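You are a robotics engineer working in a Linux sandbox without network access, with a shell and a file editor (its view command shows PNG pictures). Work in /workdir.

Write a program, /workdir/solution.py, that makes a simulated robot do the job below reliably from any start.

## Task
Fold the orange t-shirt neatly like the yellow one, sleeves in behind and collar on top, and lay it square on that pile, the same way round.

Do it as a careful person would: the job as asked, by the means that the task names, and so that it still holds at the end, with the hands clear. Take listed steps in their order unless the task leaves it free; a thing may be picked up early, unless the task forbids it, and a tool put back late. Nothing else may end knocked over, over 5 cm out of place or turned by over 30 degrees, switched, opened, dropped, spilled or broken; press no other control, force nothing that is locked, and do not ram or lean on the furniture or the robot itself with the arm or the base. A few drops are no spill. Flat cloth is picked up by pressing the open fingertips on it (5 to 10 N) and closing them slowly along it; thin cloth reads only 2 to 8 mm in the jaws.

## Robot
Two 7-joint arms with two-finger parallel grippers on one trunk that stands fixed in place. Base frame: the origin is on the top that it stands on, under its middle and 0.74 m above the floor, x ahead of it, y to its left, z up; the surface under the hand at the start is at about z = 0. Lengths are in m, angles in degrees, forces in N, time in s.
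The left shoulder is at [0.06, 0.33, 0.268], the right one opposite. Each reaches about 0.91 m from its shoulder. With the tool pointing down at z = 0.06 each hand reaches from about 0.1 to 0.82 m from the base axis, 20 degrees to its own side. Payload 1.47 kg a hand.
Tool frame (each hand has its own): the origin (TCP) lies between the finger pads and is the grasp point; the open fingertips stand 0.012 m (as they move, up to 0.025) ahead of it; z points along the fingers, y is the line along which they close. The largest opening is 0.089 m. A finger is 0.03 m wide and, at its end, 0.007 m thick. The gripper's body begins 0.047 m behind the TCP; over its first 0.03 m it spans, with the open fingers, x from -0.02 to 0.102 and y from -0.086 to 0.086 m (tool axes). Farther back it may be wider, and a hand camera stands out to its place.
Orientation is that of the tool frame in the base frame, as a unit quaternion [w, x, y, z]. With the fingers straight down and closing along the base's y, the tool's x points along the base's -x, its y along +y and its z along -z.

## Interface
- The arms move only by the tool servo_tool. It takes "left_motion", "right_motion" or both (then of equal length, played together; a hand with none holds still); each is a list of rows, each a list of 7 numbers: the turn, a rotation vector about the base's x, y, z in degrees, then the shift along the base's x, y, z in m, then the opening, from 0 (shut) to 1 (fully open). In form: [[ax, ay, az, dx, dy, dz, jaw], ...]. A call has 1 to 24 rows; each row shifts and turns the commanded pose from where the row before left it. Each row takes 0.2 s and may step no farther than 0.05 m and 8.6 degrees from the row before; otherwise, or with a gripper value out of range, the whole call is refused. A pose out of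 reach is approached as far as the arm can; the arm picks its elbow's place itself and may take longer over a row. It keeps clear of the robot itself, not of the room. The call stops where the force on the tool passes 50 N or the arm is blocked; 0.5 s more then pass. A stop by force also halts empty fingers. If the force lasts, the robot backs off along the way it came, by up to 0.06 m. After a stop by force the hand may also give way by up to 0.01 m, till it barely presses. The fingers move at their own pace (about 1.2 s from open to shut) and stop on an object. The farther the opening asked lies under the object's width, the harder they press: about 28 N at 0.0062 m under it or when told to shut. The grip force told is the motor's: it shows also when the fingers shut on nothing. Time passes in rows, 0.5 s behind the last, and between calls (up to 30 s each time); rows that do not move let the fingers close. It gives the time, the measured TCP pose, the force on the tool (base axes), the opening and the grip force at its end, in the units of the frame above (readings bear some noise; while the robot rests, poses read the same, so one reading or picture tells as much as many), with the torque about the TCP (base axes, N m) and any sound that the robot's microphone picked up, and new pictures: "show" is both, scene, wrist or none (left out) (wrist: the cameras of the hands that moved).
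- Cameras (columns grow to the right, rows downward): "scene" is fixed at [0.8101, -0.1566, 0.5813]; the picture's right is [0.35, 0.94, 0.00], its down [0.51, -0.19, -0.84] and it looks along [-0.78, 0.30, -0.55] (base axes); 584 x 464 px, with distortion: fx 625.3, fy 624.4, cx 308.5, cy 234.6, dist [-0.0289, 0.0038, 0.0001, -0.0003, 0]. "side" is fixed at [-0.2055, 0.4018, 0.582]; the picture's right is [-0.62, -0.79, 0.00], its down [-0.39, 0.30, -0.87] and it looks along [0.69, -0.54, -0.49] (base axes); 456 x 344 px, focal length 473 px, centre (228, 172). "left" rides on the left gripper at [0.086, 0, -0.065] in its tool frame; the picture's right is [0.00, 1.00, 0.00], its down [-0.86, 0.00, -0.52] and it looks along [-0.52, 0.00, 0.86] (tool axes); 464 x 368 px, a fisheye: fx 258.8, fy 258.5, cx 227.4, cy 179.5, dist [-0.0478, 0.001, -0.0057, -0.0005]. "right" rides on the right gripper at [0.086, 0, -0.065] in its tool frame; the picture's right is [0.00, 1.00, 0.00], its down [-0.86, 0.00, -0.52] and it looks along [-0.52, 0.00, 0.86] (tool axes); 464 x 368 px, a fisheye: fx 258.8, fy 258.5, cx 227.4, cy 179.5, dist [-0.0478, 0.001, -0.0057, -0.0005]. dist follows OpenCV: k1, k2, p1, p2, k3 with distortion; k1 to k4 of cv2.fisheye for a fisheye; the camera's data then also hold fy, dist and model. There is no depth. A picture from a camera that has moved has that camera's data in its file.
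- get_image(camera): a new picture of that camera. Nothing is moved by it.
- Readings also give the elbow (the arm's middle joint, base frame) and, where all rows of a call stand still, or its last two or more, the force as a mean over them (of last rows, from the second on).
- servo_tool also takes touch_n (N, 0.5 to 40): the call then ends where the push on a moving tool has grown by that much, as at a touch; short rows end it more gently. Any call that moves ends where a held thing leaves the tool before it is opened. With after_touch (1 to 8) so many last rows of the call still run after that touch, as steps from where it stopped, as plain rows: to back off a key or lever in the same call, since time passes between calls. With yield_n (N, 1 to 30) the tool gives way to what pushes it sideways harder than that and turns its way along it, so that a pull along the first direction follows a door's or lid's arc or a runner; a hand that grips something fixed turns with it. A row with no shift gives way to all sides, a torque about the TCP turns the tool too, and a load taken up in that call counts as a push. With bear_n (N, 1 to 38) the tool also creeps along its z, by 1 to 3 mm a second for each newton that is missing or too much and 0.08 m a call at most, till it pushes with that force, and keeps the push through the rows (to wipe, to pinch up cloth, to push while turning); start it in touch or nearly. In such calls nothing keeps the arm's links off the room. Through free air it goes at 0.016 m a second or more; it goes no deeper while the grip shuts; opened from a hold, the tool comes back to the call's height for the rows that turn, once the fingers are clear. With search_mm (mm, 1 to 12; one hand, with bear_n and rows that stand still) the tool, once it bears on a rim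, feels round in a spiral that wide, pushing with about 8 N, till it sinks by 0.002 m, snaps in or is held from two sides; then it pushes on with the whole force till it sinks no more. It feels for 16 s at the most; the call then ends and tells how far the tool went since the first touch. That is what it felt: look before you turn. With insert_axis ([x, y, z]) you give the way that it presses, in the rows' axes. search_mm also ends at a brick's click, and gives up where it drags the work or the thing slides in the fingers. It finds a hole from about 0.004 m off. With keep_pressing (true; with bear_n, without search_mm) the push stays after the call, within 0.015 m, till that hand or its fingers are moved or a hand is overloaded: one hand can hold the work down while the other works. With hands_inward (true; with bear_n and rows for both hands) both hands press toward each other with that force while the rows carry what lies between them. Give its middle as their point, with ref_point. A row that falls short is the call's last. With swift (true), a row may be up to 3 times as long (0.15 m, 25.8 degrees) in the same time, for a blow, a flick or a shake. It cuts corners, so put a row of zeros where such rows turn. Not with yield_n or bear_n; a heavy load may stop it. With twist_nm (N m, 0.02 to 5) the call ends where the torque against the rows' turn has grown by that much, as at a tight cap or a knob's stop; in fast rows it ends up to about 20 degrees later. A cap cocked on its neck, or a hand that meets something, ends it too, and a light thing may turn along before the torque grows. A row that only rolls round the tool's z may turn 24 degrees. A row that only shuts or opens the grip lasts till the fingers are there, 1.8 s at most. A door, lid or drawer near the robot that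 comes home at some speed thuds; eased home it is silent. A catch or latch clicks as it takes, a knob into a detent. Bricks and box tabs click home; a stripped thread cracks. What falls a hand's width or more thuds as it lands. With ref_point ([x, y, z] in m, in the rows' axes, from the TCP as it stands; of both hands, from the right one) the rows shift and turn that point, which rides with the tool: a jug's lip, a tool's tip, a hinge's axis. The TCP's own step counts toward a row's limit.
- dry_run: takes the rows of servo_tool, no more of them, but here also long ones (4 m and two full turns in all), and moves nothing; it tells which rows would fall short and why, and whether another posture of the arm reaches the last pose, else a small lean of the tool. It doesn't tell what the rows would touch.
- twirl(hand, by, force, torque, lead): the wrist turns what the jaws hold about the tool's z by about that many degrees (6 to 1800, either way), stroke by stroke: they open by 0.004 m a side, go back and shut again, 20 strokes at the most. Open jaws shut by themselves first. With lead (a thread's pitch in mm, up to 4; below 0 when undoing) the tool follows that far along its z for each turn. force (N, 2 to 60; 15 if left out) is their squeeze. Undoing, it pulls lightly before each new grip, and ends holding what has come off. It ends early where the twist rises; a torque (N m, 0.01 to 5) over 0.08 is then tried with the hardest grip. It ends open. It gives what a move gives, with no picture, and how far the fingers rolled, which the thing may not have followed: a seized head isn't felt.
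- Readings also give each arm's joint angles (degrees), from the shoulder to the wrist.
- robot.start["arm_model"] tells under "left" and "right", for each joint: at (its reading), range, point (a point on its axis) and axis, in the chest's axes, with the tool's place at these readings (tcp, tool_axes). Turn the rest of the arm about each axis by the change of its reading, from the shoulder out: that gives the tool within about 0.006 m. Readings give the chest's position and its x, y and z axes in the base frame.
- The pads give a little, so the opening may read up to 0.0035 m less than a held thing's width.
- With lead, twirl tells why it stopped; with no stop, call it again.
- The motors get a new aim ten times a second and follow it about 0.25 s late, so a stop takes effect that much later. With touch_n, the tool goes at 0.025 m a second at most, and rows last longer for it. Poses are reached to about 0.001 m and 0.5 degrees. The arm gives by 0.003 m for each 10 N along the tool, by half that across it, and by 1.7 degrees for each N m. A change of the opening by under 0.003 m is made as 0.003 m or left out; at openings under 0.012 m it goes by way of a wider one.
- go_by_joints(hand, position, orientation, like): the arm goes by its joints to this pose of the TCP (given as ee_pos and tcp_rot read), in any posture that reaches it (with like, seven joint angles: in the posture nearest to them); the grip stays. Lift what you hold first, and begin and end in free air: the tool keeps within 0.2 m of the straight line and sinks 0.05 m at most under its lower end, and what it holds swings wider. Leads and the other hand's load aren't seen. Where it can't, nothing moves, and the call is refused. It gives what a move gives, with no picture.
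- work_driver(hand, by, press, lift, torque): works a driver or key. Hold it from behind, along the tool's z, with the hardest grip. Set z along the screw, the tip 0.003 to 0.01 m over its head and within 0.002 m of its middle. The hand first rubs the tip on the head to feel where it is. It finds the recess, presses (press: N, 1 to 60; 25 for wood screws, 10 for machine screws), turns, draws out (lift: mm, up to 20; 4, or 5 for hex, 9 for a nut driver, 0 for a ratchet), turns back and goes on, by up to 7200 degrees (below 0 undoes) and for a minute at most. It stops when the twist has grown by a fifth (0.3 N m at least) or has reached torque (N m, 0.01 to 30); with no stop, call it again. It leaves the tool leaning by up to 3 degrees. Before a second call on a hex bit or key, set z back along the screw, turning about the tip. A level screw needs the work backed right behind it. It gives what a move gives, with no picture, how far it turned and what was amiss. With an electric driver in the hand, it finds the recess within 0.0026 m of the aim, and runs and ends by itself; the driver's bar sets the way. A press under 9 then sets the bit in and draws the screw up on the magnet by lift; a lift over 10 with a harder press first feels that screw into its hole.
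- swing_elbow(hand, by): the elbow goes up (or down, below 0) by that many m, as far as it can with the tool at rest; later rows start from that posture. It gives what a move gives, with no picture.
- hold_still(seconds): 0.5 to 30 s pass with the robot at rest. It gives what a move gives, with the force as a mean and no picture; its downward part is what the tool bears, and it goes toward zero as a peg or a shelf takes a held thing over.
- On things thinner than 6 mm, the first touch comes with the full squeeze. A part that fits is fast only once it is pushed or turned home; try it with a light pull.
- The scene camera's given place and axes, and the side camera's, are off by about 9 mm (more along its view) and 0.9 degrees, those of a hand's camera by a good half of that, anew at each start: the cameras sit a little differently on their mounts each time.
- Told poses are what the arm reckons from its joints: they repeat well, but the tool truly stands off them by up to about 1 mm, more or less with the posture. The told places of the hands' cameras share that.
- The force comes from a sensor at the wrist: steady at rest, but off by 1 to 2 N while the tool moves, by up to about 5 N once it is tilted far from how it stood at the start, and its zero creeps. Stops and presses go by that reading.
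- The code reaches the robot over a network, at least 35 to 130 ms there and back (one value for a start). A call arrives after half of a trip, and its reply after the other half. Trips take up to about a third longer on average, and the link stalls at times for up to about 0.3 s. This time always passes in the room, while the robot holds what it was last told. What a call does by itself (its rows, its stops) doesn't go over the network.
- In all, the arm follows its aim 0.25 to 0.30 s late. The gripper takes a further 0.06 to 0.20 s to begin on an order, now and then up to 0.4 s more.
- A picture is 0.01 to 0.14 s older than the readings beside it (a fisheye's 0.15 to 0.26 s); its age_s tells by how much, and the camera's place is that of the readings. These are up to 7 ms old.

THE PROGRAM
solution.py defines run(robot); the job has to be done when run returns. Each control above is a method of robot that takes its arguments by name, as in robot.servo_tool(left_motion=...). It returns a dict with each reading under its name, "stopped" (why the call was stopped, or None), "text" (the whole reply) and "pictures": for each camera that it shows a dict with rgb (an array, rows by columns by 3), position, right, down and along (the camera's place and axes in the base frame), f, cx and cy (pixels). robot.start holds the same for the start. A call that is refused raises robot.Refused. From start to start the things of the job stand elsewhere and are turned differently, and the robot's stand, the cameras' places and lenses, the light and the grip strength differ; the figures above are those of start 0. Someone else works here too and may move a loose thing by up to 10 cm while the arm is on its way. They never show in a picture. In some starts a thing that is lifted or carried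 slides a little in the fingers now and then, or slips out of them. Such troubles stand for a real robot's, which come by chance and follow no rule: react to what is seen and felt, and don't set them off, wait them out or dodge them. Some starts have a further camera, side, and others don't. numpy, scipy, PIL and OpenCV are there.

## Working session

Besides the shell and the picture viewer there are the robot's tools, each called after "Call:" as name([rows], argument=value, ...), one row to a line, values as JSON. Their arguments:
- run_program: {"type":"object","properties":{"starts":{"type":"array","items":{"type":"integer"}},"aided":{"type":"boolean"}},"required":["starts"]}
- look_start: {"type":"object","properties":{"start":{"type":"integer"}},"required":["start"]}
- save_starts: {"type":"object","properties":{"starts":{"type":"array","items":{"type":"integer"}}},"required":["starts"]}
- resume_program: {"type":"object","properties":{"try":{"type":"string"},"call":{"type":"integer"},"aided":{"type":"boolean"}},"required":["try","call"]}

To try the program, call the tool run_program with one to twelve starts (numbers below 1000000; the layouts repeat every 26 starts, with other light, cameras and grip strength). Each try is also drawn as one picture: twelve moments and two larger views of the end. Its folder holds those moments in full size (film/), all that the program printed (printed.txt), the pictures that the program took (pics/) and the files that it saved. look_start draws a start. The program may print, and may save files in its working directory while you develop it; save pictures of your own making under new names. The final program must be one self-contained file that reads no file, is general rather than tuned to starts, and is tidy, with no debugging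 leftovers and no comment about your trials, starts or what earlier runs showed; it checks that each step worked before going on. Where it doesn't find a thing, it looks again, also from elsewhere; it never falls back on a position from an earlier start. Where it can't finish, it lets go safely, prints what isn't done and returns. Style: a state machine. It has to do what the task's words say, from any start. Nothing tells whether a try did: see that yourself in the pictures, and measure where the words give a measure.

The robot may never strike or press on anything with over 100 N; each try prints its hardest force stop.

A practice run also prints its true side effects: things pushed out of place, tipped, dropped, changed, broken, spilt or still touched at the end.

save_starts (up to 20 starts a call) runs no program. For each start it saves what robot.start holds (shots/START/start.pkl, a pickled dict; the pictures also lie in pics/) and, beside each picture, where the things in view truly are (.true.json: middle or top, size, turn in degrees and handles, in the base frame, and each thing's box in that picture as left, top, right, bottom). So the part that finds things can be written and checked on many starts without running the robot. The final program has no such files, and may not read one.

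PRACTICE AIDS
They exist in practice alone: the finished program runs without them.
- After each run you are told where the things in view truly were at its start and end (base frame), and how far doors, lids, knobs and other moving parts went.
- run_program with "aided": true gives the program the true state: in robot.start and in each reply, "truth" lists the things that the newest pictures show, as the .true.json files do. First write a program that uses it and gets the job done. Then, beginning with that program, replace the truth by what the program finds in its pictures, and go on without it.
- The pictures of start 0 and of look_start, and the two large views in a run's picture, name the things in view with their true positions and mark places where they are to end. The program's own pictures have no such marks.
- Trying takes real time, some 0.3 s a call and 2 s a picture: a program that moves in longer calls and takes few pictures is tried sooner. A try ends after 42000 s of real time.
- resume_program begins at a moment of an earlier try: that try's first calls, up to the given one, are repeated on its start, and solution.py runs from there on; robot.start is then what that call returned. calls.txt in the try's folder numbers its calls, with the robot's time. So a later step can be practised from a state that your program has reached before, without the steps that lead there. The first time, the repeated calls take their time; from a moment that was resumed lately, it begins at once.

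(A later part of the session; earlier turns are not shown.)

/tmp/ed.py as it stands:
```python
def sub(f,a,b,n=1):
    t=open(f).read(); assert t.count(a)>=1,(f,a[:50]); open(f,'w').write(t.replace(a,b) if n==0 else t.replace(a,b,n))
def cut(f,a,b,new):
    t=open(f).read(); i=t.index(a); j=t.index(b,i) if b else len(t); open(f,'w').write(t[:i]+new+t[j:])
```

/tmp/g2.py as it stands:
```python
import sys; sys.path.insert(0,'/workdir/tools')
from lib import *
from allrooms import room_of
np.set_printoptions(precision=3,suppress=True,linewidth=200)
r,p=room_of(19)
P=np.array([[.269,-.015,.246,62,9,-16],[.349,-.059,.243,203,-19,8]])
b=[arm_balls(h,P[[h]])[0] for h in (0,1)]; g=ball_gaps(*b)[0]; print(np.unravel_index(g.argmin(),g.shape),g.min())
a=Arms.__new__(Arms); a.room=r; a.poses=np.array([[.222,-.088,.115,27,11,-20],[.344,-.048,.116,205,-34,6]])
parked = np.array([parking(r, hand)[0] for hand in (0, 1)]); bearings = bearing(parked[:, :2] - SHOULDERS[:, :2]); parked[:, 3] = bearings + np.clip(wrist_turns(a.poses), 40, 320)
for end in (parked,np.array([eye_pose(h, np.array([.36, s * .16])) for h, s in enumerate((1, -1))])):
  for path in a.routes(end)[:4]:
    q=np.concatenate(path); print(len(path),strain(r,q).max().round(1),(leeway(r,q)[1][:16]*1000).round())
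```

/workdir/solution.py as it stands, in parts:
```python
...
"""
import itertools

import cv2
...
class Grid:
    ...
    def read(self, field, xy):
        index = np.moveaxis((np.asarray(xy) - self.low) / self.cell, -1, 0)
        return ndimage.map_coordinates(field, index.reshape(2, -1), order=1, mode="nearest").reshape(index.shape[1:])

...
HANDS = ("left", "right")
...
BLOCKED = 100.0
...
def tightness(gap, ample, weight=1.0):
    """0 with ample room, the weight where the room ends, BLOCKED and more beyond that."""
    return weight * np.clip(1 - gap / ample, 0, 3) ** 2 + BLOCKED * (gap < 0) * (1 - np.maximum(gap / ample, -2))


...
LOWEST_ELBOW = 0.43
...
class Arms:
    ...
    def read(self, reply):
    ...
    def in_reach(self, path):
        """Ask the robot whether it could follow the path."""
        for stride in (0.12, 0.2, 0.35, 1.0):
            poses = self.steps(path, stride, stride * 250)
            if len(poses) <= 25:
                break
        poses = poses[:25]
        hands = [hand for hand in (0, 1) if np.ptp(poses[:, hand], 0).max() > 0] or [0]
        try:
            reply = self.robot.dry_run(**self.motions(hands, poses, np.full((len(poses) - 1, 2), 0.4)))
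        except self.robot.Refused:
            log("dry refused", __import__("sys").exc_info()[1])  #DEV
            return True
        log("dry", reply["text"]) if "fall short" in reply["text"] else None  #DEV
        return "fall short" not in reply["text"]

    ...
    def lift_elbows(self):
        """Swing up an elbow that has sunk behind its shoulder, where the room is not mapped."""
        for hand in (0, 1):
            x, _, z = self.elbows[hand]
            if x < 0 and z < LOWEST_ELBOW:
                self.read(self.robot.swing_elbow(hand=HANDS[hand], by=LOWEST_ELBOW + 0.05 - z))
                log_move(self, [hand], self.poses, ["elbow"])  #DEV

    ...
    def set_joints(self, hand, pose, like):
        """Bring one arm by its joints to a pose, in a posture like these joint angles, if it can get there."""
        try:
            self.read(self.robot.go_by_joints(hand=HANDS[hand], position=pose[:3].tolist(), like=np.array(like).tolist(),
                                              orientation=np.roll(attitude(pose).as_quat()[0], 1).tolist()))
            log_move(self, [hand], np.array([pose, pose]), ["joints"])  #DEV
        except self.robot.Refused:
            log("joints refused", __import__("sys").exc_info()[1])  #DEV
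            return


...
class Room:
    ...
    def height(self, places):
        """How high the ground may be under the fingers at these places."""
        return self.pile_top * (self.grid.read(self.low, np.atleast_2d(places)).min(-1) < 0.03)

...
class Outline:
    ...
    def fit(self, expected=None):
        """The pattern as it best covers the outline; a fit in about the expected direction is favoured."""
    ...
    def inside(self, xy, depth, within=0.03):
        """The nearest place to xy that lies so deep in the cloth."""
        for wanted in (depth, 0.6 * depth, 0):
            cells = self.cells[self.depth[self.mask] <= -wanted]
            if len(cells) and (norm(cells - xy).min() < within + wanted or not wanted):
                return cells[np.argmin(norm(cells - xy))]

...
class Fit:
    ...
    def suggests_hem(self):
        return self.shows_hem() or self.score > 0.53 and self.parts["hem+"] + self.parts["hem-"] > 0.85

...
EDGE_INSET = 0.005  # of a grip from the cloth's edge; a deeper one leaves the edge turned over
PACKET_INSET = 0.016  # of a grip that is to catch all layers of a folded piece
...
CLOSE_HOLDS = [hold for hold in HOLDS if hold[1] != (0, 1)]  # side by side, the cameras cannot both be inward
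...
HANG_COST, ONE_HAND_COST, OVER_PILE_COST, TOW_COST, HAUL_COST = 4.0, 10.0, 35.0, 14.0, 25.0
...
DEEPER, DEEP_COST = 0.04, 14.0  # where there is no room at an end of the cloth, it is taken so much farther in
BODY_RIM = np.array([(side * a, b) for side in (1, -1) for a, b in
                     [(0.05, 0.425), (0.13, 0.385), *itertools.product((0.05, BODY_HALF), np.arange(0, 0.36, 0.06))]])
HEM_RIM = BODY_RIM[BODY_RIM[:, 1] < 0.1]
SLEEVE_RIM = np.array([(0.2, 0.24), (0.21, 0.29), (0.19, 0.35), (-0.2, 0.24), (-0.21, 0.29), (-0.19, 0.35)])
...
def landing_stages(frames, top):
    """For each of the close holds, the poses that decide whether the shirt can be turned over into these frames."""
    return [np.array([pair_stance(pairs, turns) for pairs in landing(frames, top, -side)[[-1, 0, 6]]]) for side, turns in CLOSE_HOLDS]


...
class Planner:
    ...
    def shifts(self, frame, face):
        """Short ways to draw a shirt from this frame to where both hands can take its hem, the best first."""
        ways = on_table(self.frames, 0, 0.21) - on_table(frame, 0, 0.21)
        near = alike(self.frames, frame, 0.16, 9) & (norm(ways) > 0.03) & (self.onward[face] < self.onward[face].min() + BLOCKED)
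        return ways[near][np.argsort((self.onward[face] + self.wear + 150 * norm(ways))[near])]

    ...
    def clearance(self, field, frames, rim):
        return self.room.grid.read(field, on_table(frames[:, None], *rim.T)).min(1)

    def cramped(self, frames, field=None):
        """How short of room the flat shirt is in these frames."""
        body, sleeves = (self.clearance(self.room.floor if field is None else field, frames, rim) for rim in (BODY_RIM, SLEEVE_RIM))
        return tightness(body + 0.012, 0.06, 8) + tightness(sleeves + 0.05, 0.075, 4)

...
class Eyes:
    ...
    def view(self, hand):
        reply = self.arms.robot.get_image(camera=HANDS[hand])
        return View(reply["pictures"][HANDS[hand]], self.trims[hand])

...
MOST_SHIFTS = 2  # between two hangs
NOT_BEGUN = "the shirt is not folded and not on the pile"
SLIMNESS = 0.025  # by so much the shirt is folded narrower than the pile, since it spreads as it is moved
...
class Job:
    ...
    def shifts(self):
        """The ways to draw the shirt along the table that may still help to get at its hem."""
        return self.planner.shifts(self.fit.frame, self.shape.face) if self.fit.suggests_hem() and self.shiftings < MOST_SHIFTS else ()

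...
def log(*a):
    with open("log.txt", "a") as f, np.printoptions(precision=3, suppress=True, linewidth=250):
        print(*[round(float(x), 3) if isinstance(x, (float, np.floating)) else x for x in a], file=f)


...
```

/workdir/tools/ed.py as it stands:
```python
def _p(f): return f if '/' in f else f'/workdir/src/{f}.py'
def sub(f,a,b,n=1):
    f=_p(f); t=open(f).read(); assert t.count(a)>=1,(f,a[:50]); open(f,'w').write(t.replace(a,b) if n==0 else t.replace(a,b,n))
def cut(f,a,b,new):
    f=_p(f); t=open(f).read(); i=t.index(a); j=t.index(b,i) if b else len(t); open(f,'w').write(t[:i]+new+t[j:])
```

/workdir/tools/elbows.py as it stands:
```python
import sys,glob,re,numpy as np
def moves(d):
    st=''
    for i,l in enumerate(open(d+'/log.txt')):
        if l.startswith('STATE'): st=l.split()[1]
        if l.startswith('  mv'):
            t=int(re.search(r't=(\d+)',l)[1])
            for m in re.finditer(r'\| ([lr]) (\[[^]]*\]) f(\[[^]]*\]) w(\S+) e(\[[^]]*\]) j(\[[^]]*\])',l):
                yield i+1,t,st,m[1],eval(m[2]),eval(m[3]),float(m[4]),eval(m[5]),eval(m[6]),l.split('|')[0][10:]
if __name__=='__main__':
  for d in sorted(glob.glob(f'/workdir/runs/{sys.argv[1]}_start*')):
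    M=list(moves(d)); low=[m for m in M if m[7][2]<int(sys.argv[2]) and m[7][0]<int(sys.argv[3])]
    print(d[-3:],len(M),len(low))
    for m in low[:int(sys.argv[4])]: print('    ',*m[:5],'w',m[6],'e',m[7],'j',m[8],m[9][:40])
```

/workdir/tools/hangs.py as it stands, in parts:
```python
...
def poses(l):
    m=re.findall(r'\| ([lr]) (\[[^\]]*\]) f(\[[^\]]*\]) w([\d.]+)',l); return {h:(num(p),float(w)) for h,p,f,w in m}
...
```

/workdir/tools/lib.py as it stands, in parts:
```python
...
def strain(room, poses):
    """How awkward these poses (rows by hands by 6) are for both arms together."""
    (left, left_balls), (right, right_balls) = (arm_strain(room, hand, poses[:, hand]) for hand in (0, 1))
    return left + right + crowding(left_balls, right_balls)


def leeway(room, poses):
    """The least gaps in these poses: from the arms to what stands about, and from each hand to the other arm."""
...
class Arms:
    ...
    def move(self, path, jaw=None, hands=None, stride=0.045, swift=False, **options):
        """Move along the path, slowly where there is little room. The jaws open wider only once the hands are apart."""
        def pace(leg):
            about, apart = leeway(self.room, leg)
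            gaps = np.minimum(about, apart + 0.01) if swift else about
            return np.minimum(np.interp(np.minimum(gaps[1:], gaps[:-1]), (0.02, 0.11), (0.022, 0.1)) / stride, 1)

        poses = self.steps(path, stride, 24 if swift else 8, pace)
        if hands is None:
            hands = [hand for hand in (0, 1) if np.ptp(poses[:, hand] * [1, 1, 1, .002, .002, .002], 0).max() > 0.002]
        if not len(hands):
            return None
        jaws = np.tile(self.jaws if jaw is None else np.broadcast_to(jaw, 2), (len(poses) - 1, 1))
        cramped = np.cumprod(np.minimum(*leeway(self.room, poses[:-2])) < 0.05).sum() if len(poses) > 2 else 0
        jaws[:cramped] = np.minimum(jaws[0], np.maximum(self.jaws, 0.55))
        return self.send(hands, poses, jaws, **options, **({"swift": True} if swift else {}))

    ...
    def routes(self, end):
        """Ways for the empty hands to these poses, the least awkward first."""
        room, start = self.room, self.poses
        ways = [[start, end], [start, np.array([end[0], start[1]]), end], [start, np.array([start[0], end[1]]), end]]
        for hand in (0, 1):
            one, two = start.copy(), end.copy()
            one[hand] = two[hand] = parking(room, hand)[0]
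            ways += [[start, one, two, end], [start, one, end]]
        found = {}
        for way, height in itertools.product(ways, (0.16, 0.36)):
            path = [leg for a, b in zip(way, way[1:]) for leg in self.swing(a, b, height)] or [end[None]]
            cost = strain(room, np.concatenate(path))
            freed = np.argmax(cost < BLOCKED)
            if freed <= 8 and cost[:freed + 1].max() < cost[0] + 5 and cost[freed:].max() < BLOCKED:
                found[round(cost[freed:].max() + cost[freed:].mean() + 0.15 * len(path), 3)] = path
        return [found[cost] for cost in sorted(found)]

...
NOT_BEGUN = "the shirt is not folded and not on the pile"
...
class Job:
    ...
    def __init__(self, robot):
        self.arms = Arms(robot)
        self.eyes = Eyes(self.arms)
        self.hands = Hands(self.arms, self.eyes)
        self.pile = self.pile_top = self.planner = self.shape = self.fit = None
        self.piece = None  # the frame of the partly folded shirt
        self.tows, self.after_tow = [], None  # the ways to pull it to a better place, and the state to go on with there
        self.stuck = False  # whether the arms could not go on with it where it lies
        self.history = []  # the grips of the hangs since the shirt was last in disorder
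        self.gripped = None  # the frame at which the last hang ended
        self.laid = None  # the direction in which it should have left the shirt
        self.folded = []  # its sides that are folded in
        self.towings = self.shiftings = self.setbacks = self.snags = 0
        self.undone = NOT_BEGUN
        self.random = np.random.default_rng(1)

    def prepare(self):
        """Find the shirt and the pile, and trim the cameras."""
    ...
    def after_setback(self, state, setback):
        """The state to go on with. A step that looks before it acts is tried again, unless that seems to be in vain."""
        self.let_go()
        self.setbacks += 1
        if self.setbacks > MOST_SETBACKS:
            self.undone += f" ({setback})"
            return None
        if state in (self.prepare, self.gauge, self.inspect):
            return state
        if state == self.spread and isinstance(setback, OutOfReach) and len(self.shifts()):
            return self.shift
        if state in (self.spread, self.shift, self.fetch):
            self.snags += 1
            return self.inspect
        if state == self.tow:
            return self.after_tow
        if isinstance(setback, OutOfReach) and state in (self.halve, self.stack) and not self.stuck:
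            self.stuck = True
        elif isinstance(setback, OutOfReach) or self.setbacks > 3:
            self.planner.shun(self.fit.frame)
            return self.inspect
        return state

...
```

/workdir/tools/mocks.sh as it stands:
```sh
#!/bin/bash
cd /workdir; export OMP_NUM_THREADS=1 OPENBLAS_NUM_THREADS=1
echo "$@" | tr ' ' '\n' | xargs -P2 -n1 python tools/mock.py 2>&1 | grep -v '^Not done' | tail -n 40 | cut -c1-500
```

```bash
cd /workdir; cat > /tmp/e4.py <<'EOF'
import sys; sys.path.insert(0,'/workdir/tools')
from ed import *
sub('3_arms','''        cramped = np.cumprod(np.minimum(*leeway(self.room, poses[:-2])) < 0.05).sum() if len(poses) > 2 else 0
        jaws[:cramped] = np.minimum(jaws[0], np.maximum(self.jaws, 0.55))
''','''        cramped = np.flatnonzero(np.minimum(*leeway(self.room, poses))[:-2] < 0.05).max(initial=-1) + 1
        jaws[:cramped] = np.minimum(jaws[0], 0.55)
''')
sub('3_arms','"""Move along the path, slowly where there is little room. The jaws open wider only once the hands are apart."""','"""Move along the path, slowly where there is little room. The jaws open wide only after the last such place."""')
sub('3_arms','''            cost = strain(room, np.concatenate(path))
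''','''            poses = np.concatenate(path)
            cost = strain(room, poses)
''')
sub('3_arms','''                found[round(cost[freed:].max() + cost[freed:].mean() + 0.15 * len(path), 3)] = path
''','''                grazing = np.maximum(0.05 - leeway(room, poses)[1], 0).sum()
                found[round(cost[freed:].max() + cost[freed:].mean() + 20 * grazing + 0.15 * len(path), 3)] = path
''')
sub('9_job','''        self.undone = NOT_BEGUN
        return self.inspect

    def let_go''','''        print("Beginning again, as " + self.undone)
        self.undone = NOT_BEGUN
        return self.inspect

    def let_go''')
sub('9_job','''        self.let_go()
        self.setbacks += 1
''','''        if not isinstance(setback, OutOfReach):
            print(f"Setback in {state.__name__}: {str(setback).split(';')[0]}")
        self.let_go()
        self.setbacks += 1
''')
EOF
python /tmp/e4.py; python tools/build.py lib; python /tmp/g2.py; cat tools/build.py; grep -n 'def \|lib' tools/mock.py | head -40
```

```text
(np.int64(2), np.int64(2)) 0.012053546
4 1.3 [ 75.  62.  56.  82.  97.  97. 128. 158. 181. 203. 219. 223. 226. 229. 230. 230.]
5 1.3 [ 75.  62.  56.  82.  97.  97. 128. 158. 181. 203. 219. 223. 226. 229. 230. 230.]
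2 3.5 [ 75.  75.  75.  76.  74.  74.  47.  46. 100. 159. 220. 292. 369. 449. 527. 593.]
5 9.2 [ 75.  91.  75.  51.  28.  28.  34.  52.  57.  87. 111. 147. 189. 240. 296. 349.]
4 1.3 [ 75.  62.  56.  82.  97.  97. 100. 103. 107. 110. 114. 116. 116. 117. 118. 130.]
4 1.3 [ 75.  62.  56.  82.  97.  97. 128. 158. 181. 203. 219. 223. 226. 229. 230. 230.]
5 1.3 [ 75.  62.  56.  82.  97.  97. 128. 158. 181. 203. 219. 223. 226. 229. 230. 230.]
4 1.3 [ 75.  72.  69.  67.  66.  66.  87. 105. 126. 151. 177. 205. 226. 229. 231. 231.]
import glob,sys,re
final='final' in sys.argv
extra=[a for a in sys.argv[1:] if a.endswith('.py')]
parts=sorted(glob.glob('/workdir/src/[1-9]*.py'))
txt=''.join(open(p).read() for p in parts)
if final:
    txt=''.join(l for l in txt.splitlines(True) if '#DEV' not in l)
else:
    txt+=open('/workdir/src/0_dev.py').read()+''.join(open(e).read() for e in extra)
open('/workdir/'+('solution.py' if 'lib' not in sys.argv else 'tools/lib.py'),'w').write(txt)
compile(txt,'solution','exec')
3:import lib; from lib import *
13:def poly(im,xy,col): cv2.fillPoly(im,[np.round((xy-G.low)/G.cell)[:,::-1].astype(np.int32)],col)
16:    def __init__(s,k):
26:    def reply(s,**k):
31:    def servo_tool(s,swift=False,touch_n=None,bear_n=None,**k):
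41:    def elbow(s,i):
43:    def go_by_joints(s,hand,position,orientation,like):
45:    def hold_still(s,**k): return s.reply()
46:    def dry_run(s,**k): return s.reply()
47:    def get_image(s,camera):
57:def sym(l,r=None): return np.array(l+[(-a,b) for a,b in (r or l)[::-1]])
59:def trial(k,face0=1):
63:    def ch1(*a,**k):
68:    def put(frame,pts,green=False):
70:    def h(plans,**kw):
72:        def c(*a):
88:    def ca(plans):
90:        def c(*a):
98:    def two(*a,**kw):
100:        def c(*a):
109:    def one(moves,folding=False):
117:    def tow(o):
122:    lg=lib.log
123:    def l(*a):
128:    lib.log=l; lib.MOST_SETBACKS=3; lib.TIME_LIMIT=450; t=time.time()
131:    lib.log=lg
```

```bash
cd /workdir; cat > /tmp/e5.py <<'EOF'
import sys; sys.path.insert(0,'/workdir/tools')
from ed import *
sub('1_geometry','import itertools\n','import contextlib\nimport itertools\n')
sub('3_arms','''        try:
            self.read(self.robot.go_by_joints''','''        with contextlib.suppress(self.robot.Refused):
            self.read(self.robot.go_by_joints''')
sub('3_arms','''        except self.robot.Refused:
            log("joints refused", __import__("sys").exc_info()[1])  #DEV
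            return
''','')
sub('3_arms','''                self.read(self.robot.swing_elbow(hand=HANDS[hand], by=LOWEST_ELBOW + 0.05 - z))
''','''                with contextlib.suppress(self.robot.Refused):
                    self.read(self.robot.swing_elbow(hand=HANDS[hand], by=LOWEST_ELBOW + 0.05 - z))
''')
EOF
python /tmp/e5.py; python tools/build.py lib; python tools/build.py final; wc solution.py; python -m pyflakes solution.py 2>&1 | head; awk '{ if (length($0)>130) n++; if (length($0)>m) m=length($0)} END {print n, m}' solution.py; grep -n 'log(\|keep(\|stash(\|open(\|DEV\|truth' solution.py; python - <<'EOF'
import ast,re,collections,builtins
t=open('/workdir/solution.py').read(); T=ast.parse(t); words=collections.Counter(re.findall(r'\w+',t))
names=[n.name for n in ast.walk(T) if isinstance(n,(ast.FunctionDef,ast.ClassDef))]+[n.id for n in ast.walk(T) if isinstance(n,ast.Name) and isinstance(n.ctx,ast.Store)]
print('once',[n for n in set(names) if words[n]==1])
st={n.attr for n in ast.walk(T) if isinstance(n,ast.Attribute) and isinstance(n.ctx,ast.Store)}; ld={n.attr for n in ast.walk(T) if isinstance(n,ast.Attribute) and isinstance(n.ctx,ast.Load)}
print('attrs never read',st-ld)
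defined=set(names)|{a.arg for a in ast.walk(T) if isinstance(a,ast.arg)}|set(dir(builtins))|{(a.asname or a.name) for a in ast.walk(T) if isinstance(a,ast.alias)}|{h.name for h in ast.walk(T) if isinstance(h,ast.ExceptHandler)}
print('undefined',{n.id for n in ast.walk(T) if isinstance(n,ast.Name)}-defined)
EOF
awk 'length($0)>130 {print FNR": "$0}' solution.py; grep -h ' elbow ' runs/036_start*/log.txt | wc -l
```

```text
  2160  14213 117839 solution.py
python3.13: No module named pyflakes
15 137
623:        rgb = np.log(cv2.GaussianBlur(picture["rgb"].astype(np.float32), (0, 0), 0.7) + 8)
once []
attrs never read set()
undefined set()
770:             passed = [self.grid.read(ground, view.eye[:2] + (places - view.eye[:2]) / max(1 - layer * self.VOXEL / view.eye[2], 0.1))
1099:     return lambda frames: np.minimum(cost_of((frames + TOW_ERRORS[:, None]).reshape(-1, 3)), BLOCKED).reshape(-1, len(frames)).mean(0)
1161:     places = np.r_[[(beyond, PACKET_LENGTH + 0.041)], between((beyond, PACKET_LENGTH + 0.026), (0.062, 0.042), 9), [(0.029, 0.032)]]
1168:     return [np.array([pair_stance(pairs, turns) for pairs in landing(frames, top, -side)[[-1, 0, 6]]]) for side, turns in CLOSE_HOLDS]
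1259:         by_holds = costs[best] + pulls + [4 * plain_cost(room, stages, PACKET_CARE).max(0) for stages in landing_stages(frames, 0.0)]
1332:         body, sleeves = (self.clearance(self.room.floor if field is None else field, frames, rim) for rim in (BODY_RIM, SLEEVE_RIM))
1337:         return OVER_PILE_COST + self.cramped(frames, self.room.bare) + tightness(self.clearance(self.room.low, frames, HEM_RIM), 0.06, 8)
1392:         pick, put = (np.c_[on_table(frames, side * place, along), frames[:, 2] + 90] for place in (across, self.pile.width - across))
1864:                 yield "edge", [shape.inside(end, EDGE_INSET + 0.002) for end in ends], doubt + 5 + 30 * (fit.score > 0.7) + 70 * circling
1903:         return self.planner.shifts(self.fit.frame, self.shape.face) if self.fit.suggests_hem() and self.shiftings < MOST_SHIFTS else ()
1941:         start = self.shape.inside(place, EDGE_INSET + 0.001 + 0.3 * self.eyes.room.height(place))  # what lies higher seems farther out
2001:         for (inset, doubt), (height, flatness) in itertools.product(((0.008, 0), (0.008 + DEEPER, DEEP_COST)), ((0.135, 0), (0.09, 10))):
2067:             pick, over = (pair_on(box.frame, side * half, *place) for place in ((PACKET_INSET, PINCH_Z + 0.006), (0.09, course[0, 2])))
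2089:         beyond = np.array([along.max() - pile.length, across.max() - pile.width / 2, -along.min(), -across.min() - pile.width / 2])
2154:             except (Setback, self.arms.robot.Refused, ValueError) as setback:  # the last, where a picture leaves nothing to measure
15
```

```bash
cd /workdir; cp solution.py /tmp/before.py; cat > /tmp/e6.py <<'EOF'
import sys; sys.path.insert(0,'/workdir/tools')
from ed import *
sub('4_sight','''view.eye[:2] + (places - view.eye[:2]) / max(1 - layer * self.VOXEL / view.eye[2], 0.1))''','''view.eye[:2] + (places - view.eye[:2])
                                     / max(1 - layer * self.VOXEL / view.eye[2], 0.1))''')
sub('6_plan','''.reshape(-1, 3)), BLOCKED).reshape(-1, len(frames)).mean(0)''','''.reshape(-1, 3)),
                                     BLOCKED).reshape(-1, len(frames)).mean(0)''')
sub('6_plan','''(0.062, 0.042), 9), [(0.029, 0.032)]]''','''(0.062, 0.042), 9),
                   [(0.029, 0.032)]]''')
sub('6_plan','''[[-1, 0, 6]]]) for side, turns in CLOSE_HOLDS]''','''[[-1, 0, 6]]])
            for side, turns in CLOSE_HOLDS]''')
sub('6_plan','''.max(0) for stages in landing_stages(frames, 0.0)]''','''.max(0)
                                          for stages in landing_stages(frames, 0.0)]''')
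sub('6_plan','''frames, rim) for rim in (BODY_RIM, SLEEVE_RIM))''','''frames, rim)
                         for rim in (BODY_RIM, SLEEVE_RIM))''')
sub('6_plan','''return OVER_PILE_COST + self.cramped(frames, self.room.bare) + tightness(self.clearance(self.room.low, frames, HEM_RIM), 0.06, 8)''','''return (OVER_PILE_COST + self.cramped(frames, self.room.bare)
                + tightness(self.clearance(self.room.low, frames, HEM_RIM), 0.06, 8))''')
sub('9_job','''yield "edge", [shape.inside(end, EDGE_INSET + 0.002) for end in ends], doubt + 5 + 30 * (fit.score > 0.7) + 70 * circling''','''yield ("edge", [shape.inside(end, EDGE_INSET + 0.002) for end in ends],
                       doubt + 5 + 30 * (fit.score > 0.7) + 70 * circling)''')
sub('9_job','''return self.planner.shifts(self.fit.frame, self.shape.face) if self.fit.suggests_hem() and self.shiftings < MOST_SHIFTS else ()''','''return (self.planner.shifts(self.fit.frame, self.shape.face)
                if self.fit.suggests_hem() and self.shiftings < MOST_SHIFTS else ())''')
sub('9_job','''        start = self.shape.inside(place, EDGE_INSET + 0.001 + 0.3 * self.eyes.room.height(place))  # what lies higher seems farther out''','''        # What lies higher seems to lie farther out.
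        start = self.shape.inside(place, EDGE_INSET + 0.001 + 0.3 * self.eyes.room.height(place))''')
sub('9_job','''(0.008 + DEEPER, DEEP_COST)), ((0.135, 0), (0.09, 10))):''','''(0.008 + DEEPER, DEEP_COST)),
                                                                    ((0.135, 0), (0.09, 10))):''')
sub('9_job','''*place) for place in ((PACKET_INSET''','''*place)
                          for place in ((PACKET_INSET''')
sub('9_job','''pile.width / 2, -along.min(),''','''pile.width / 2,
                           -along.min(),''')
EOF
python /tmp/e6.py; python tools/build.py final; python -c "
import ast; print('same AST',ast.dump(ast.parse(open('/tmp/before.py').read()))==ast.dump(ast.parse(open('solution.py').read())))"
python - <<'EOF'
import sys; sys.path.insert(0,'/workdir/tools')
from ed import *
sub('9_job','''ValueError) as setback:  # the last, where a picture leaves nothing to measure''','''*NOTHING_TO_MEASURE) as setback:''')
sub('9_job','''NOT_BEGUN = ''','''NOTHING_TO_MEASURE = (ValueError, IndexError, cv2.error)  # raised where an outline in a picture comes out empty
NOT_BEGUN = ''')
EOF
python tools/build.py final; python tools/build.py lib; python - <<'EOF'
import sys,glob; sys.path.insert(0,'/workdir/tools')
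from elbows import moves
for d in sorted(glob.glob('/workdir/runs/036_start*')):
    last={}
    for m in moves(d):
        if 'elbow' in m[9] or m[9].strip().endswith('lbow'): print(d[-3:],m[1],m[3],last[m[3]][7],'->',m[7],'J7',last[m[3]][8][6],m[8][6],end=' | ')
        last[m[3]]=m
EOF
echo; timeout 560 tools/mocks.sh 4 23 7u 1
```

```text
same AST True
271 397 l [-5, 56, 42] -> [-18, 39, 44] J7 -70 -109 | 271 465 l [-19, 24, 40] -> [-19, 24, 40] J7 33 33 | 274 2146 l [-10, 53, 42] -> [-10, 53, 42] J7 44 44 | 274 2945 l [-18, 16, 33] -> [-15, 29, 47] J7 80 90 | 274 3095 l [-20, 28, 40] -> [1, 54, 48] J7 -45 22 | 276 196 r [-18, -26, 43] -> [-17, -42, 44] J7 49 77 | 277 264 l [-12, 13, 39] -> [-15, 31, 48] J7 -19 15 | 278 130 r [-12, -13, 39] -> [-15, -32, 48] J7 -19 15 | 279 856 l [-1, 58, 42] -> [4, 58, 42] J7 -140 -132 | 281 202 l [-14, 48, 42] -> [-5, 56, 42] J7 -71 -54 | 281 809 l [-18, 22, 40] -> [12, 56, 45] J7 -59 28 | 281 1030 l [-18, 18, 35] -> [-12, 45, 47] J7 -73 -1 | 281 1098 l [-13, 17, 43] -> [-15, 28, 47] J7 -75 -47 | 281 1396 l [-17, 18, 38] -> [-15, 37, 48] J7 -66 -19 | 281 2448 l [-17, 20, 41] -> [-15, 36, 48] J7 -85 -42 | 
4 1 83s sim 273 t150:0 h150:2 f:1 f:1 h:1 p:1/0.0 T0 | it lies short of the pile's ed
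The shirt lies folded on the pile.
23 1 104s sim 240 t105:0 h45:0 f:1 f:1 h:1 p:1/0.0 | NEAT
The shirt lies folded on the pile.
1 1 83s sim 322 t-0:3 h30:5 f:1 1 1 [Rtall@2=-2 Rlow@15=-3] h:130 p:5/0.2 | NEAT
The shirt lies folded on the pile.
7 -1 109s sim 276 t30:1 h75:4 f:0 f:3 h:1 p:1/0.0 | NEAT
```

```bash
cd /workdir && cp -r src old/src_037 && ls old | tail -5 && wc solution.py && python -c "import ast;ast.parse(open('solution.py').read());print('ok')" && md5sum solution.py && grep -n "DEV\|open(\|pickle\|truth" solution.py | head; ls runs | tail -15; nproc; uptime
```

```text
x30.py
x31.py
x33.py
x34.py
x35.py
  2174  14221 118275 solution.py
ok
60b8e47e7c1a64050dc8de5ebd9c3358  solution.py
033_start264
034_start252
035_start264
036_start271
036_start272
036_start273
036_start274
036_start275
036_start276
036_start277
036_start278
036_start279
036_start280
036_start281
036_start282
2
 05:40:47 up 18:21,  0 users,  load average: 1.70, 1.20, 0.55
```

Call:
run_program(starts=[283,284,285,286,287,288,289,290,291,292,293,294])

```text
start 283: the program ran to its end; ended at 414 s after 224 calls; force stops 0; side effects: none; picture: runs/037_start283/film.png
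truly, at the start (base frame, m): orange t-shirt middle [0.348, 0.063, 0.026], its own corners (two of the hem, then the upper outer ends) [[0.367, 0.06, 0.001], [0.322, 0.109, 0.001], [0.293, 0.14, 0.005], [0.428, 0.005, 0.001]], the middle of its top edge [0.324, 0.175, 0.001], 24% lying open; folded yellow t-shirt middle [0.293, -0.345, 0.031], turned -120.0 degrees; folded white t-shirt middle [0.302, -0.342, 0.01], turned -122.0 degrees
truly, at the end (base frame, m): orange t-shirt middle [0.279, -0.337, 0.057], its own corners (two of the hem, then the upper outer ends) [[0.359, -0.36, 0.048], [0.322, -0.396, 0.058], [0.34, -0.315, 0.069], [0.291, -0.369, 0.068]], the middle of its top edge [0.377, -0.409, 0.043], 27% lying open; folded yellow t-shirt middle [0.293, -0.345, 0.031], turned -120.0 degrees
The shirt lies folded on the pile.

start 284: the program ran to its end; ended at 414 s after 238 calls; force stops 0; side effects: none; picture: runs/037_start284/film.png
truly, at the start (base frame, m): orange t-shirt middle [0.337, 0.046, 0.026], its own corners (two of the hem, then the upper outer ends) [[0.354, 0.036, 0.001], [0.33, 0.099, 0.001], [0.314, 0.138, 0.005], [0.39, -0.038, 0.001]], the middle of its top edge [0.356, 0.159, 0.001], 24% lying open; folded yellow t-shirt middle [0.376, -0.259, 0.031], turned -76.0 degrees; folded white t-shirt middle [0.386, -0.246, 0.01], turned -78.0 degrees; wringer leaflet middle [0.751, 0.06, 0.133], turned 90.0 degrees
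truly, at the end (base frame, m): orange t-shirt middle [0.356, -0.26, 0.058], its own corners (two of the hem, then the upper outer ends) [[0.428, -0.228, 0.054], [0.451, -0.259, 0.05], [0.397, -0.243, 0.067], [0.358, -0.281, 0.05]], the middle of its top edge [0.467, -0.219, 0.043], 25% lying open
The shirt lies folded on the pile.

start 285: the program ran to its end; ended at 385 s after 222 calls; force stops 0; side effects: none; picture: runs/037_start285/film.png
truly, at the start (base frame, m): orange t-shirt middle [0.345, 0.02, 0.026], its own corners (two of the hem, then the upper outer ends) [[0.362, 0.012, 0.001], [0.33, 0.071, 0.001], [0.31, 0.108, 0.005], [0.408, -0.056, 0.001]], the middle of its top edge [0.349, 0.135, 0.001], 24% lying open; folded yellow t-shirt middle [0.279, -0.258, 0.031], turned -71.0 degrees; folded white t-shirt middle [0.288, -0.248, 0.01], turned -73.0 degrees; wringer leaflet middle [0.751, 0.06, 0.133], turned 90.0 degrees
truly, at the end (base frame, m): orange t-shirt middle [0.262, -0.264, 0.057], its own corners (two of the hem, then the upper outer ends) [[0.33, -0.195, 0.05], [0.327, -0.286, 0.057], [0.33, -0.219, 0.047], [0.292, -0.265, 0.056]], the middle of its top edge [0.373, -0.213, 0.043], 27% lying open
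The shirt lies folded on the pile.

start 286: the program ran to its end; ended at 423 s after 239 calls; force stops 0; side effects: none; picture: runs/037_start286/film.png
truly, at the start (base frame, m): orange t-shirt middle [0.342, 0.032, 0.026], its own corners (two of the hem, then the upper outer ends) [[0.361, 0.034, 0.001], [0.306, 0.072, 0.001], [0.271, 0.095, 0.005], [0.433, -0.006, 0.001]], the middle of its top edge [0.293, 0.137, 0.001], 24% lying open; folded yellow t-shirt middle [0.396, -0.349, 0.031], turned -71.0 degrees; folded white t-shirt middle [0.405, -0.339, 0.01], turned -74.0 degrees
truly, at the end (base frame, m): orange t-shirt middle [0.375, -0.348, 0.058], its own corners (two of the hem, then the upper outer ends) [[0.444, -0.296, 0.047], [0.471, -0.349, 0.047], [0.394, -0.306, 0.074], [0.381, -0.335, 0.046]], the middle of its top edge [0.495, -0.322, 0.043], 26% lying open
The shirt lies folded on the pile.

start 287: the program ran to its end; ended at 1278 s after 619 calls; force stops 0; side effects: none; picture: runs/037_start287/film.png
truly, at the start (base frame, m): orange t-shirt middle [0.527, 0.189, 0.026], its own corners (two of the hem, then the upper outer ends) [[0.517, 0.173, 0.001], [0.58, 0.195, 0.001], [0.619, 0.21, 0.005], [0.442, 0.138, 0.001]], the middle of its top edge [0.64, 0.168, 0.001], 24% lying open; wringer leaflet middle [0.56, -0.251, 0.133], turned 0.0 degrees; folded yellow t-shirt middle [0.289, 0.188, 0.031], turned 171.0 degrees; folded white t-shirt middle [0.286, 0.178, 0.01], turned 168.0 degrees
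truly, at the end (base frame, m): orange t-shirt middle [0.299, 0.194, 0.058], its own corners (two of the hem, then the upper outer ends) [[0.36, 0.096, 0.048], [0.262, 0.125, 0.057], [0.25, 0.141, 0.066], [0.332, 0.192, 0.064]], the middle of its top edge [0.31, 0.087, 0.044], 27% lying open
Setback in spread: stopped in row 16 (right hand): the arm was blocked (forearm on something outside)
Setback in spread: stopped in row 3 (left hand): the held thing left the tool
Setback in spread: stopped in row 4 (right hand): the held thing left the tool
The shirt lies folded on the pile.

start 288: the program ran to its end; ended at 459 s after 264 calls; force stops 0; side effects: none; picture: runs/037_start288/film.png
truly, at the start (base frame, m): orange t-shirt middle [0.265, -0.059, 0.026], its own corners (two of the hem, then the upper outer ends) [[0.281, -0.071, 0.001], [0.264, -0.006, 0.001], [0.253, 0.035, 0.005], [0.308, -0.148, 0.001]], the middle of its top edge [0.297, 0.051, 0.001], 24% lying open; folded yellow t-shirt middle [0.285, -0.428, 0.031], turned -85.0 degrees; folded white t-shirt middle [0.297, -0.42, 0.01], turned -88.0 degrees; wringer leaflet middle [0.701, -0.09, 0.133], turned 90.0 degrees
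truly, at the end (base frame, m): orange t-shirt middle [0.266, -0.425, 0.056], its own corners (two of the hem, then the upper outer ends) [[0.336, -0.39, 0.071], [0.36, -0.439, 0.046], [0.319, -0.385, 0.067], [0.308, -0.457, 0.059]], the middle of its top edge [0.37, -0.394, 0.049], 25% lying open
The shirt lies folded on the pile.

start 289: the program ran to its end; ended at 464 s after 250 calls; force stops 0; side effects: none; picture: runs/037_start289/film.png
truly, at the start (base frame, m): orange t-shirt middle [0.299, 0.054, 0.026], its own corners (two of the hem, then the upper outer ends) [[0.318, 0.05, 0.001], [0.276, 0.102, 0.001], [0.249, 0.135, 0.005], [0.375, -0.009, 0.001]], the middle of its top edge [0.283, 0.168, 0.001], 24% lying open; folded yellow t-shirt middle [0.29, -0.279, 0.031], turned -80.0 degrees; folded white t-shirt middle [0.3, -0.267, 0.01], turned -82.0 degrees
truly, at the end (base frame, m): orange t-shirt middle [0.267, -0.288, 0.059], its own corners (two of the hem, then the upper outer ends) [[0.34, -0.219, 0.07], [0.347, -0.292, 0.056], [0.304, -0.309, 0.05], [0.282, -0.312, 0.058]], the middle of its top edge [0.369, -0.269, 0.05], 23% lying open
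The shirt lies folded on the pile.

start 290: the program ran to its end; ended at 1896 s after 1072 calls; force stops 0; side effects: none; picture: runs/037_start290/film.png
truly, at the start (base frame, m): orange t-shirt middle [0.302, -0.161, 0.026], its own corners (two of the hem, then the upper outer ends) [[0.317, -0.174, 0.001], [0.304, -0.108, 0.001], [0.296, -0.067, 0.005], [0.34, -0.253, 0.001]], the middle of its top edge [0.341, -0.053, 0.001], 24% lying open; wringer leaflet middle [0.701, -0.19, 0.133], turned 90.0 degrees; folded yellow t-shirt middle [0.183, -0.533, 0.031], turned -120.0 degrees; folded white t-shirt middle [0.192, -0.53, 0.01], turned -123.0 degrees
truly, at the end (base frame, m): orange t-shirt middle [0.158, -0.537, 0.055], its own corners (two of the hem, then the upper outer ends) [[0.256, -0.543, 0.054], [0.235, -0.603, 0.049], [0.204, -0.514, 0.065], [0.177, -0.557, 0.048]], the middle of its top edge [0.261, -0.599, 0.043], 28% lying open
Setback in fold_side: the fingers caught no cloth
Setback in fold_side: the fingers caught no cloth
Setback in fold_side: the fingers caught no cloth
Setback in fold_side: the fingers caught no cloth
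The shirt lies folded on the pile.

start 291: the program ran to its end; ended at 2032 s after 1148 calls; force stops 0; side effects: none; picture: runs/037_start291/film.png
truly, at the start (base frame, m): orange t-shirt middle [0.326, 0.343, 0.026], its own corners (two of the hem, then the upper outer ends) [[0.344, 0.34, 0.001], [0.301, 0.391, 0.001], [0.274, 0.423, 0.005], [0.403, 0.282, 0.001]], the middle of its top edge [0.306, 0.457, 0.001], 24% lying open; folded yellow t-shirt middle [0.203, 0.021, 0.031], turned -101.0 degrees; folded white t-shirt middle [0.213, 0.019, 0.01], turned -104.0 degrees; wringer leaflet middle [0.751, 0.26, 0.133], turned 90.0 degrees
truly, at the end (base frame, m): orange t-shirt middle [0.19, 0.027, 0.059], its own corners (two of the hem, then the upper outer ends) [[0.261, 0.051, 0.052], [0.252, -0.039, 0.06], [0.197, -0.012, 0.07], [0.207, 0.077, 0.065]], the middle of its top edge [0.297, -0.003, 0.043], 27% lying open
Beginning again, as it stands out over the pile; its size is not the pile's
Beginning again, as it stands out over the pile; its size is not the pile's; its collar is not in the middle
Setback in stack: no free way for the hands
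Beginning again, as it stands out over the pile; its size is not the pile's
The shirt lies folded on the pile.

start 292: the program ran to its end; ended at 807 s after 972 calls; force stops 0; side effects: none; picture: runs/037_start292/film.png
truly, at the start (base frame, m): orange t-shirt middle [0.37, 0.028, 0.026], its own corners (two of the hem, then the upper outer ends) [[0.387, 0.02, 0.001], [0.358, 0.08, 0.001], [0.34, 0.118, 0.005], [0.429, -0.051, 0.001]], the middle of its top edge [0.38, 0.143, 0.001], 24% lying open; folded yellow t-shirt middle [0.257, -0.198, 0.031], turned -93.0 degrees; folded white t-shirt middle [0.267, -0.197, 0.01], turned -95.0 degrees; wringer leaflet middle [0.751, 0.06, 0.133], turned 90.0 degrees
truly, at the end (base frame, m): orange t-shirt middle [0.264, 0.058, 0.015], its own corners (two of the hem, then the upper outer ends) [[0.201, -0.025, 0.004], [0.182, -0.044, 0.005], [0.225, 0.087, 0.014], [0.277, 0.063, 0.04]], the middle of its top edge [0.201, -0.015, 0.001], 25% lying open
Setback in stack: no free way for the hands
Setback in stack: no free way for the hands
Setback in stack: no free way for the hands
Setback in stack: no free way for the hands
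Setback in inspect: no free way for the hands
Setback in inspect: no free way for the hands
Setback in inspect: no free way for the hands
Setback in inspect: no free way for the hands
Setback in inspect: no free way for the hands
Setback in inspect: no free way for the hands
Setback in inspect: no free way for the hands
Setback in inspect: no free way for the hands
Setback in inspect: no free way for the hands
Not done: the shirt is not folded and not on the pile (no free way for the hands)

start 293: the program ran to its end; ended at 873 s after 474 calls; force stops 0; side effects: none; picture: runs/037_start293/film.png
truly, at the start (base frame, m): orange t-shirt middle [0.204, 0.036, 0.026], its own corners (two of the hem, then the upper outer ends) [[0.185, 0.04, 0.001], [0.226, -0.012, 0.001], [0.253, -0.045, 0.005], [0.129, 0.1, 0.001]], the middle of its top edge [0.219, -0.078, 0.001], 24% lying open; folded yellow t-shirt middle [0.384, 0.343, 0.031], turned 123.0 degrees; folded white t-shirt middle [0.379, 0.338, 0.01], turned 120.0 degrees
truly, at the end (base frame, m): orange t-shirt middle [0.405, 0.349, 0.057], its own corners (two of the hem, then the upper outer ends) [[0.347, 0.258, 0.054], [0.322, 0.354, 0.056], [0.39, 0.295, 0.067], [0.38, 0.408, 0.052]], the middle of its top edge [0.322, 0.252, 0.043], 26% lying open
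Beginning again, as it stands out over the pile
The shirt lies folded on the pile.

start 294: the program ran to its end; ended at 474 s after 250 calls; force stops 0; side effects: none; picture: runs/037_start294/film.png
truly, at the start (base frame, m): orange t-shirt middle [0.215, -0.137, 0.026], its own corners (two of the hem, then the upper outer ends) [[0.232, -0.144, 0.001], [0.2, -0.086, 0.001], [0.179, -0.049, 0.005], [0.279, -0.213, 0.001]], the middle of its top edge [0.218, -0.022, 0.001], 24% lying open; folded yellow t-shirt middle [0.354, -0.469, 0.031], turned -77.0 degrees; wringer leaflet middle [0.701, -0.19, 0.133], turned 90.0 degrees; folded white t-shirt middle [0.364, -0.457, 0.01], turned -79.0 degrees
truly, at the end (base frame, m): orange t-shirt middle [0.332, -0.472, 0.056], its own corners (two of the hem, then the upper outer ends) [[0.401, -0.419, 0.049], [0.387, -0.481, 0.063], [0.356, -0.423, 0.059], [0.357, -0.489, 0.057]], the middle of its top edge [0.449, -0.447, 0.043], 28% lying open
The shirt lies folded on the pile.
```

```bash
cd /workdir && ls runs/037_start283 runs/037_start283/film && ls runs/037_start283/pics | tail -4; wc -l src/*; tail -80 runs/037_start292/calls.txt | cut -c1-200
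```

```text
runs/037_start283:
calls.txt
film
film.png
pics
printed.txt
solution.py

runs/037_start283/film:
00_0s.png
01_20s.png
02_38s.png
03_59s.png
04_107s.png
05_133s.png
06_176s.png
07_212s.png
08_254s.png
09_301s.png
10_352s.png
11_414s.png
233_right.json
233_right.png
257_left.json
257_left.png
    64 src/0_dev.py
    91 src/1_geometry.py
   270 src/2_model.py
   240 src/3_arms.py
   201 src/4_sight.py
   218 src/5_shirt.py
   415 src/6_plan.py
    97 src/7_eyes.py
   251 src/8_hands.py
   430 src/9_job.py
  2277 total
893 773.1 s dry_run
894 773.2 s dry_run
895 773.2 s dry_run
896 773.3 s dry_run
897 773.4 s dry_run
898 773.5 s dry_run
899 774.9 s servo_tool
900 775.2 s dry_run
901 775.2 s dry_run
902 775.3 s dry_run
903 775.4 s dry_run
904 775.5 s dry_run
905 777.1 s servo_tool
906 777.2 s dry_run
907 778.2 s servo_tool
908 778.4 s dry_run
909 778.5 s dry_run
910 778.6 s dry_run
911 778.7 s dry_run
912 778.8 s dry_run
913 780.6 s servo_tool
914 780.7 s dry_run
915 781.9 s servo_tool
916 782.0 s dry_run
917 782.1 s dry_run
918 782.2 s dry_run
919 782.3 s dry_run
920 782.4 s dry_run
921 784.0 s servo_tool
922 784.1 s dry_run
923 785.9 s servo_tool
924 786.0 s dry_run
925 786.1 s dry_run
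926 786.2 s dry_run
927 786.3 s dry_run
928 786.4 s dry_run
929 786.5 s dry_run
930 787.5 s servo_tool
931 787.6 s dry_run
932 790.2 s servo_tool
933 790.3 s dry_run
934 790.4 s dry_run
935 790.5 s dry_run
936 790.6 s dry_run
937 790.7 s dry_run
938 791.9 s servo_tool
939 792.0 s dry_run
940 793.2 s servo_tool
941 793.3 s dry_run
942 793.4 s dry_run
943 793.5 s dry_run
944 793.6 s dry_run
945 793.7 s dry_run
946 795.3 s servo_tool
947 795.5 s dry_run
948 796.6 s servo_tool
949 796.8 s dry_run
950 796.9 s dry_run
951 796.9 s dry_run
952 797.0 s dry_run
953 797.1 s dry_run
954 798.8 s servo_tool
955 798.9 s dry_run
956 800.3 s servo_tool
957 800.5 s dry_run
958 800.5 s dry_run
959 800.6 s dry_run
960 800.7 s dry_run
961 800.8 s dry_run
962 802.2 s servo_tool
963 802.3 s dry_run
964 803.5 s servo_tool
965 803.7 s dry_run
966 803.8 s dry_run
967 803.8 s dry_run
968 803.9 s dry_run
969 804.0 s dry_run
970 805.7 s servo_tool
971 805.8 s dry_run
972 807.2 s servo_tool
```

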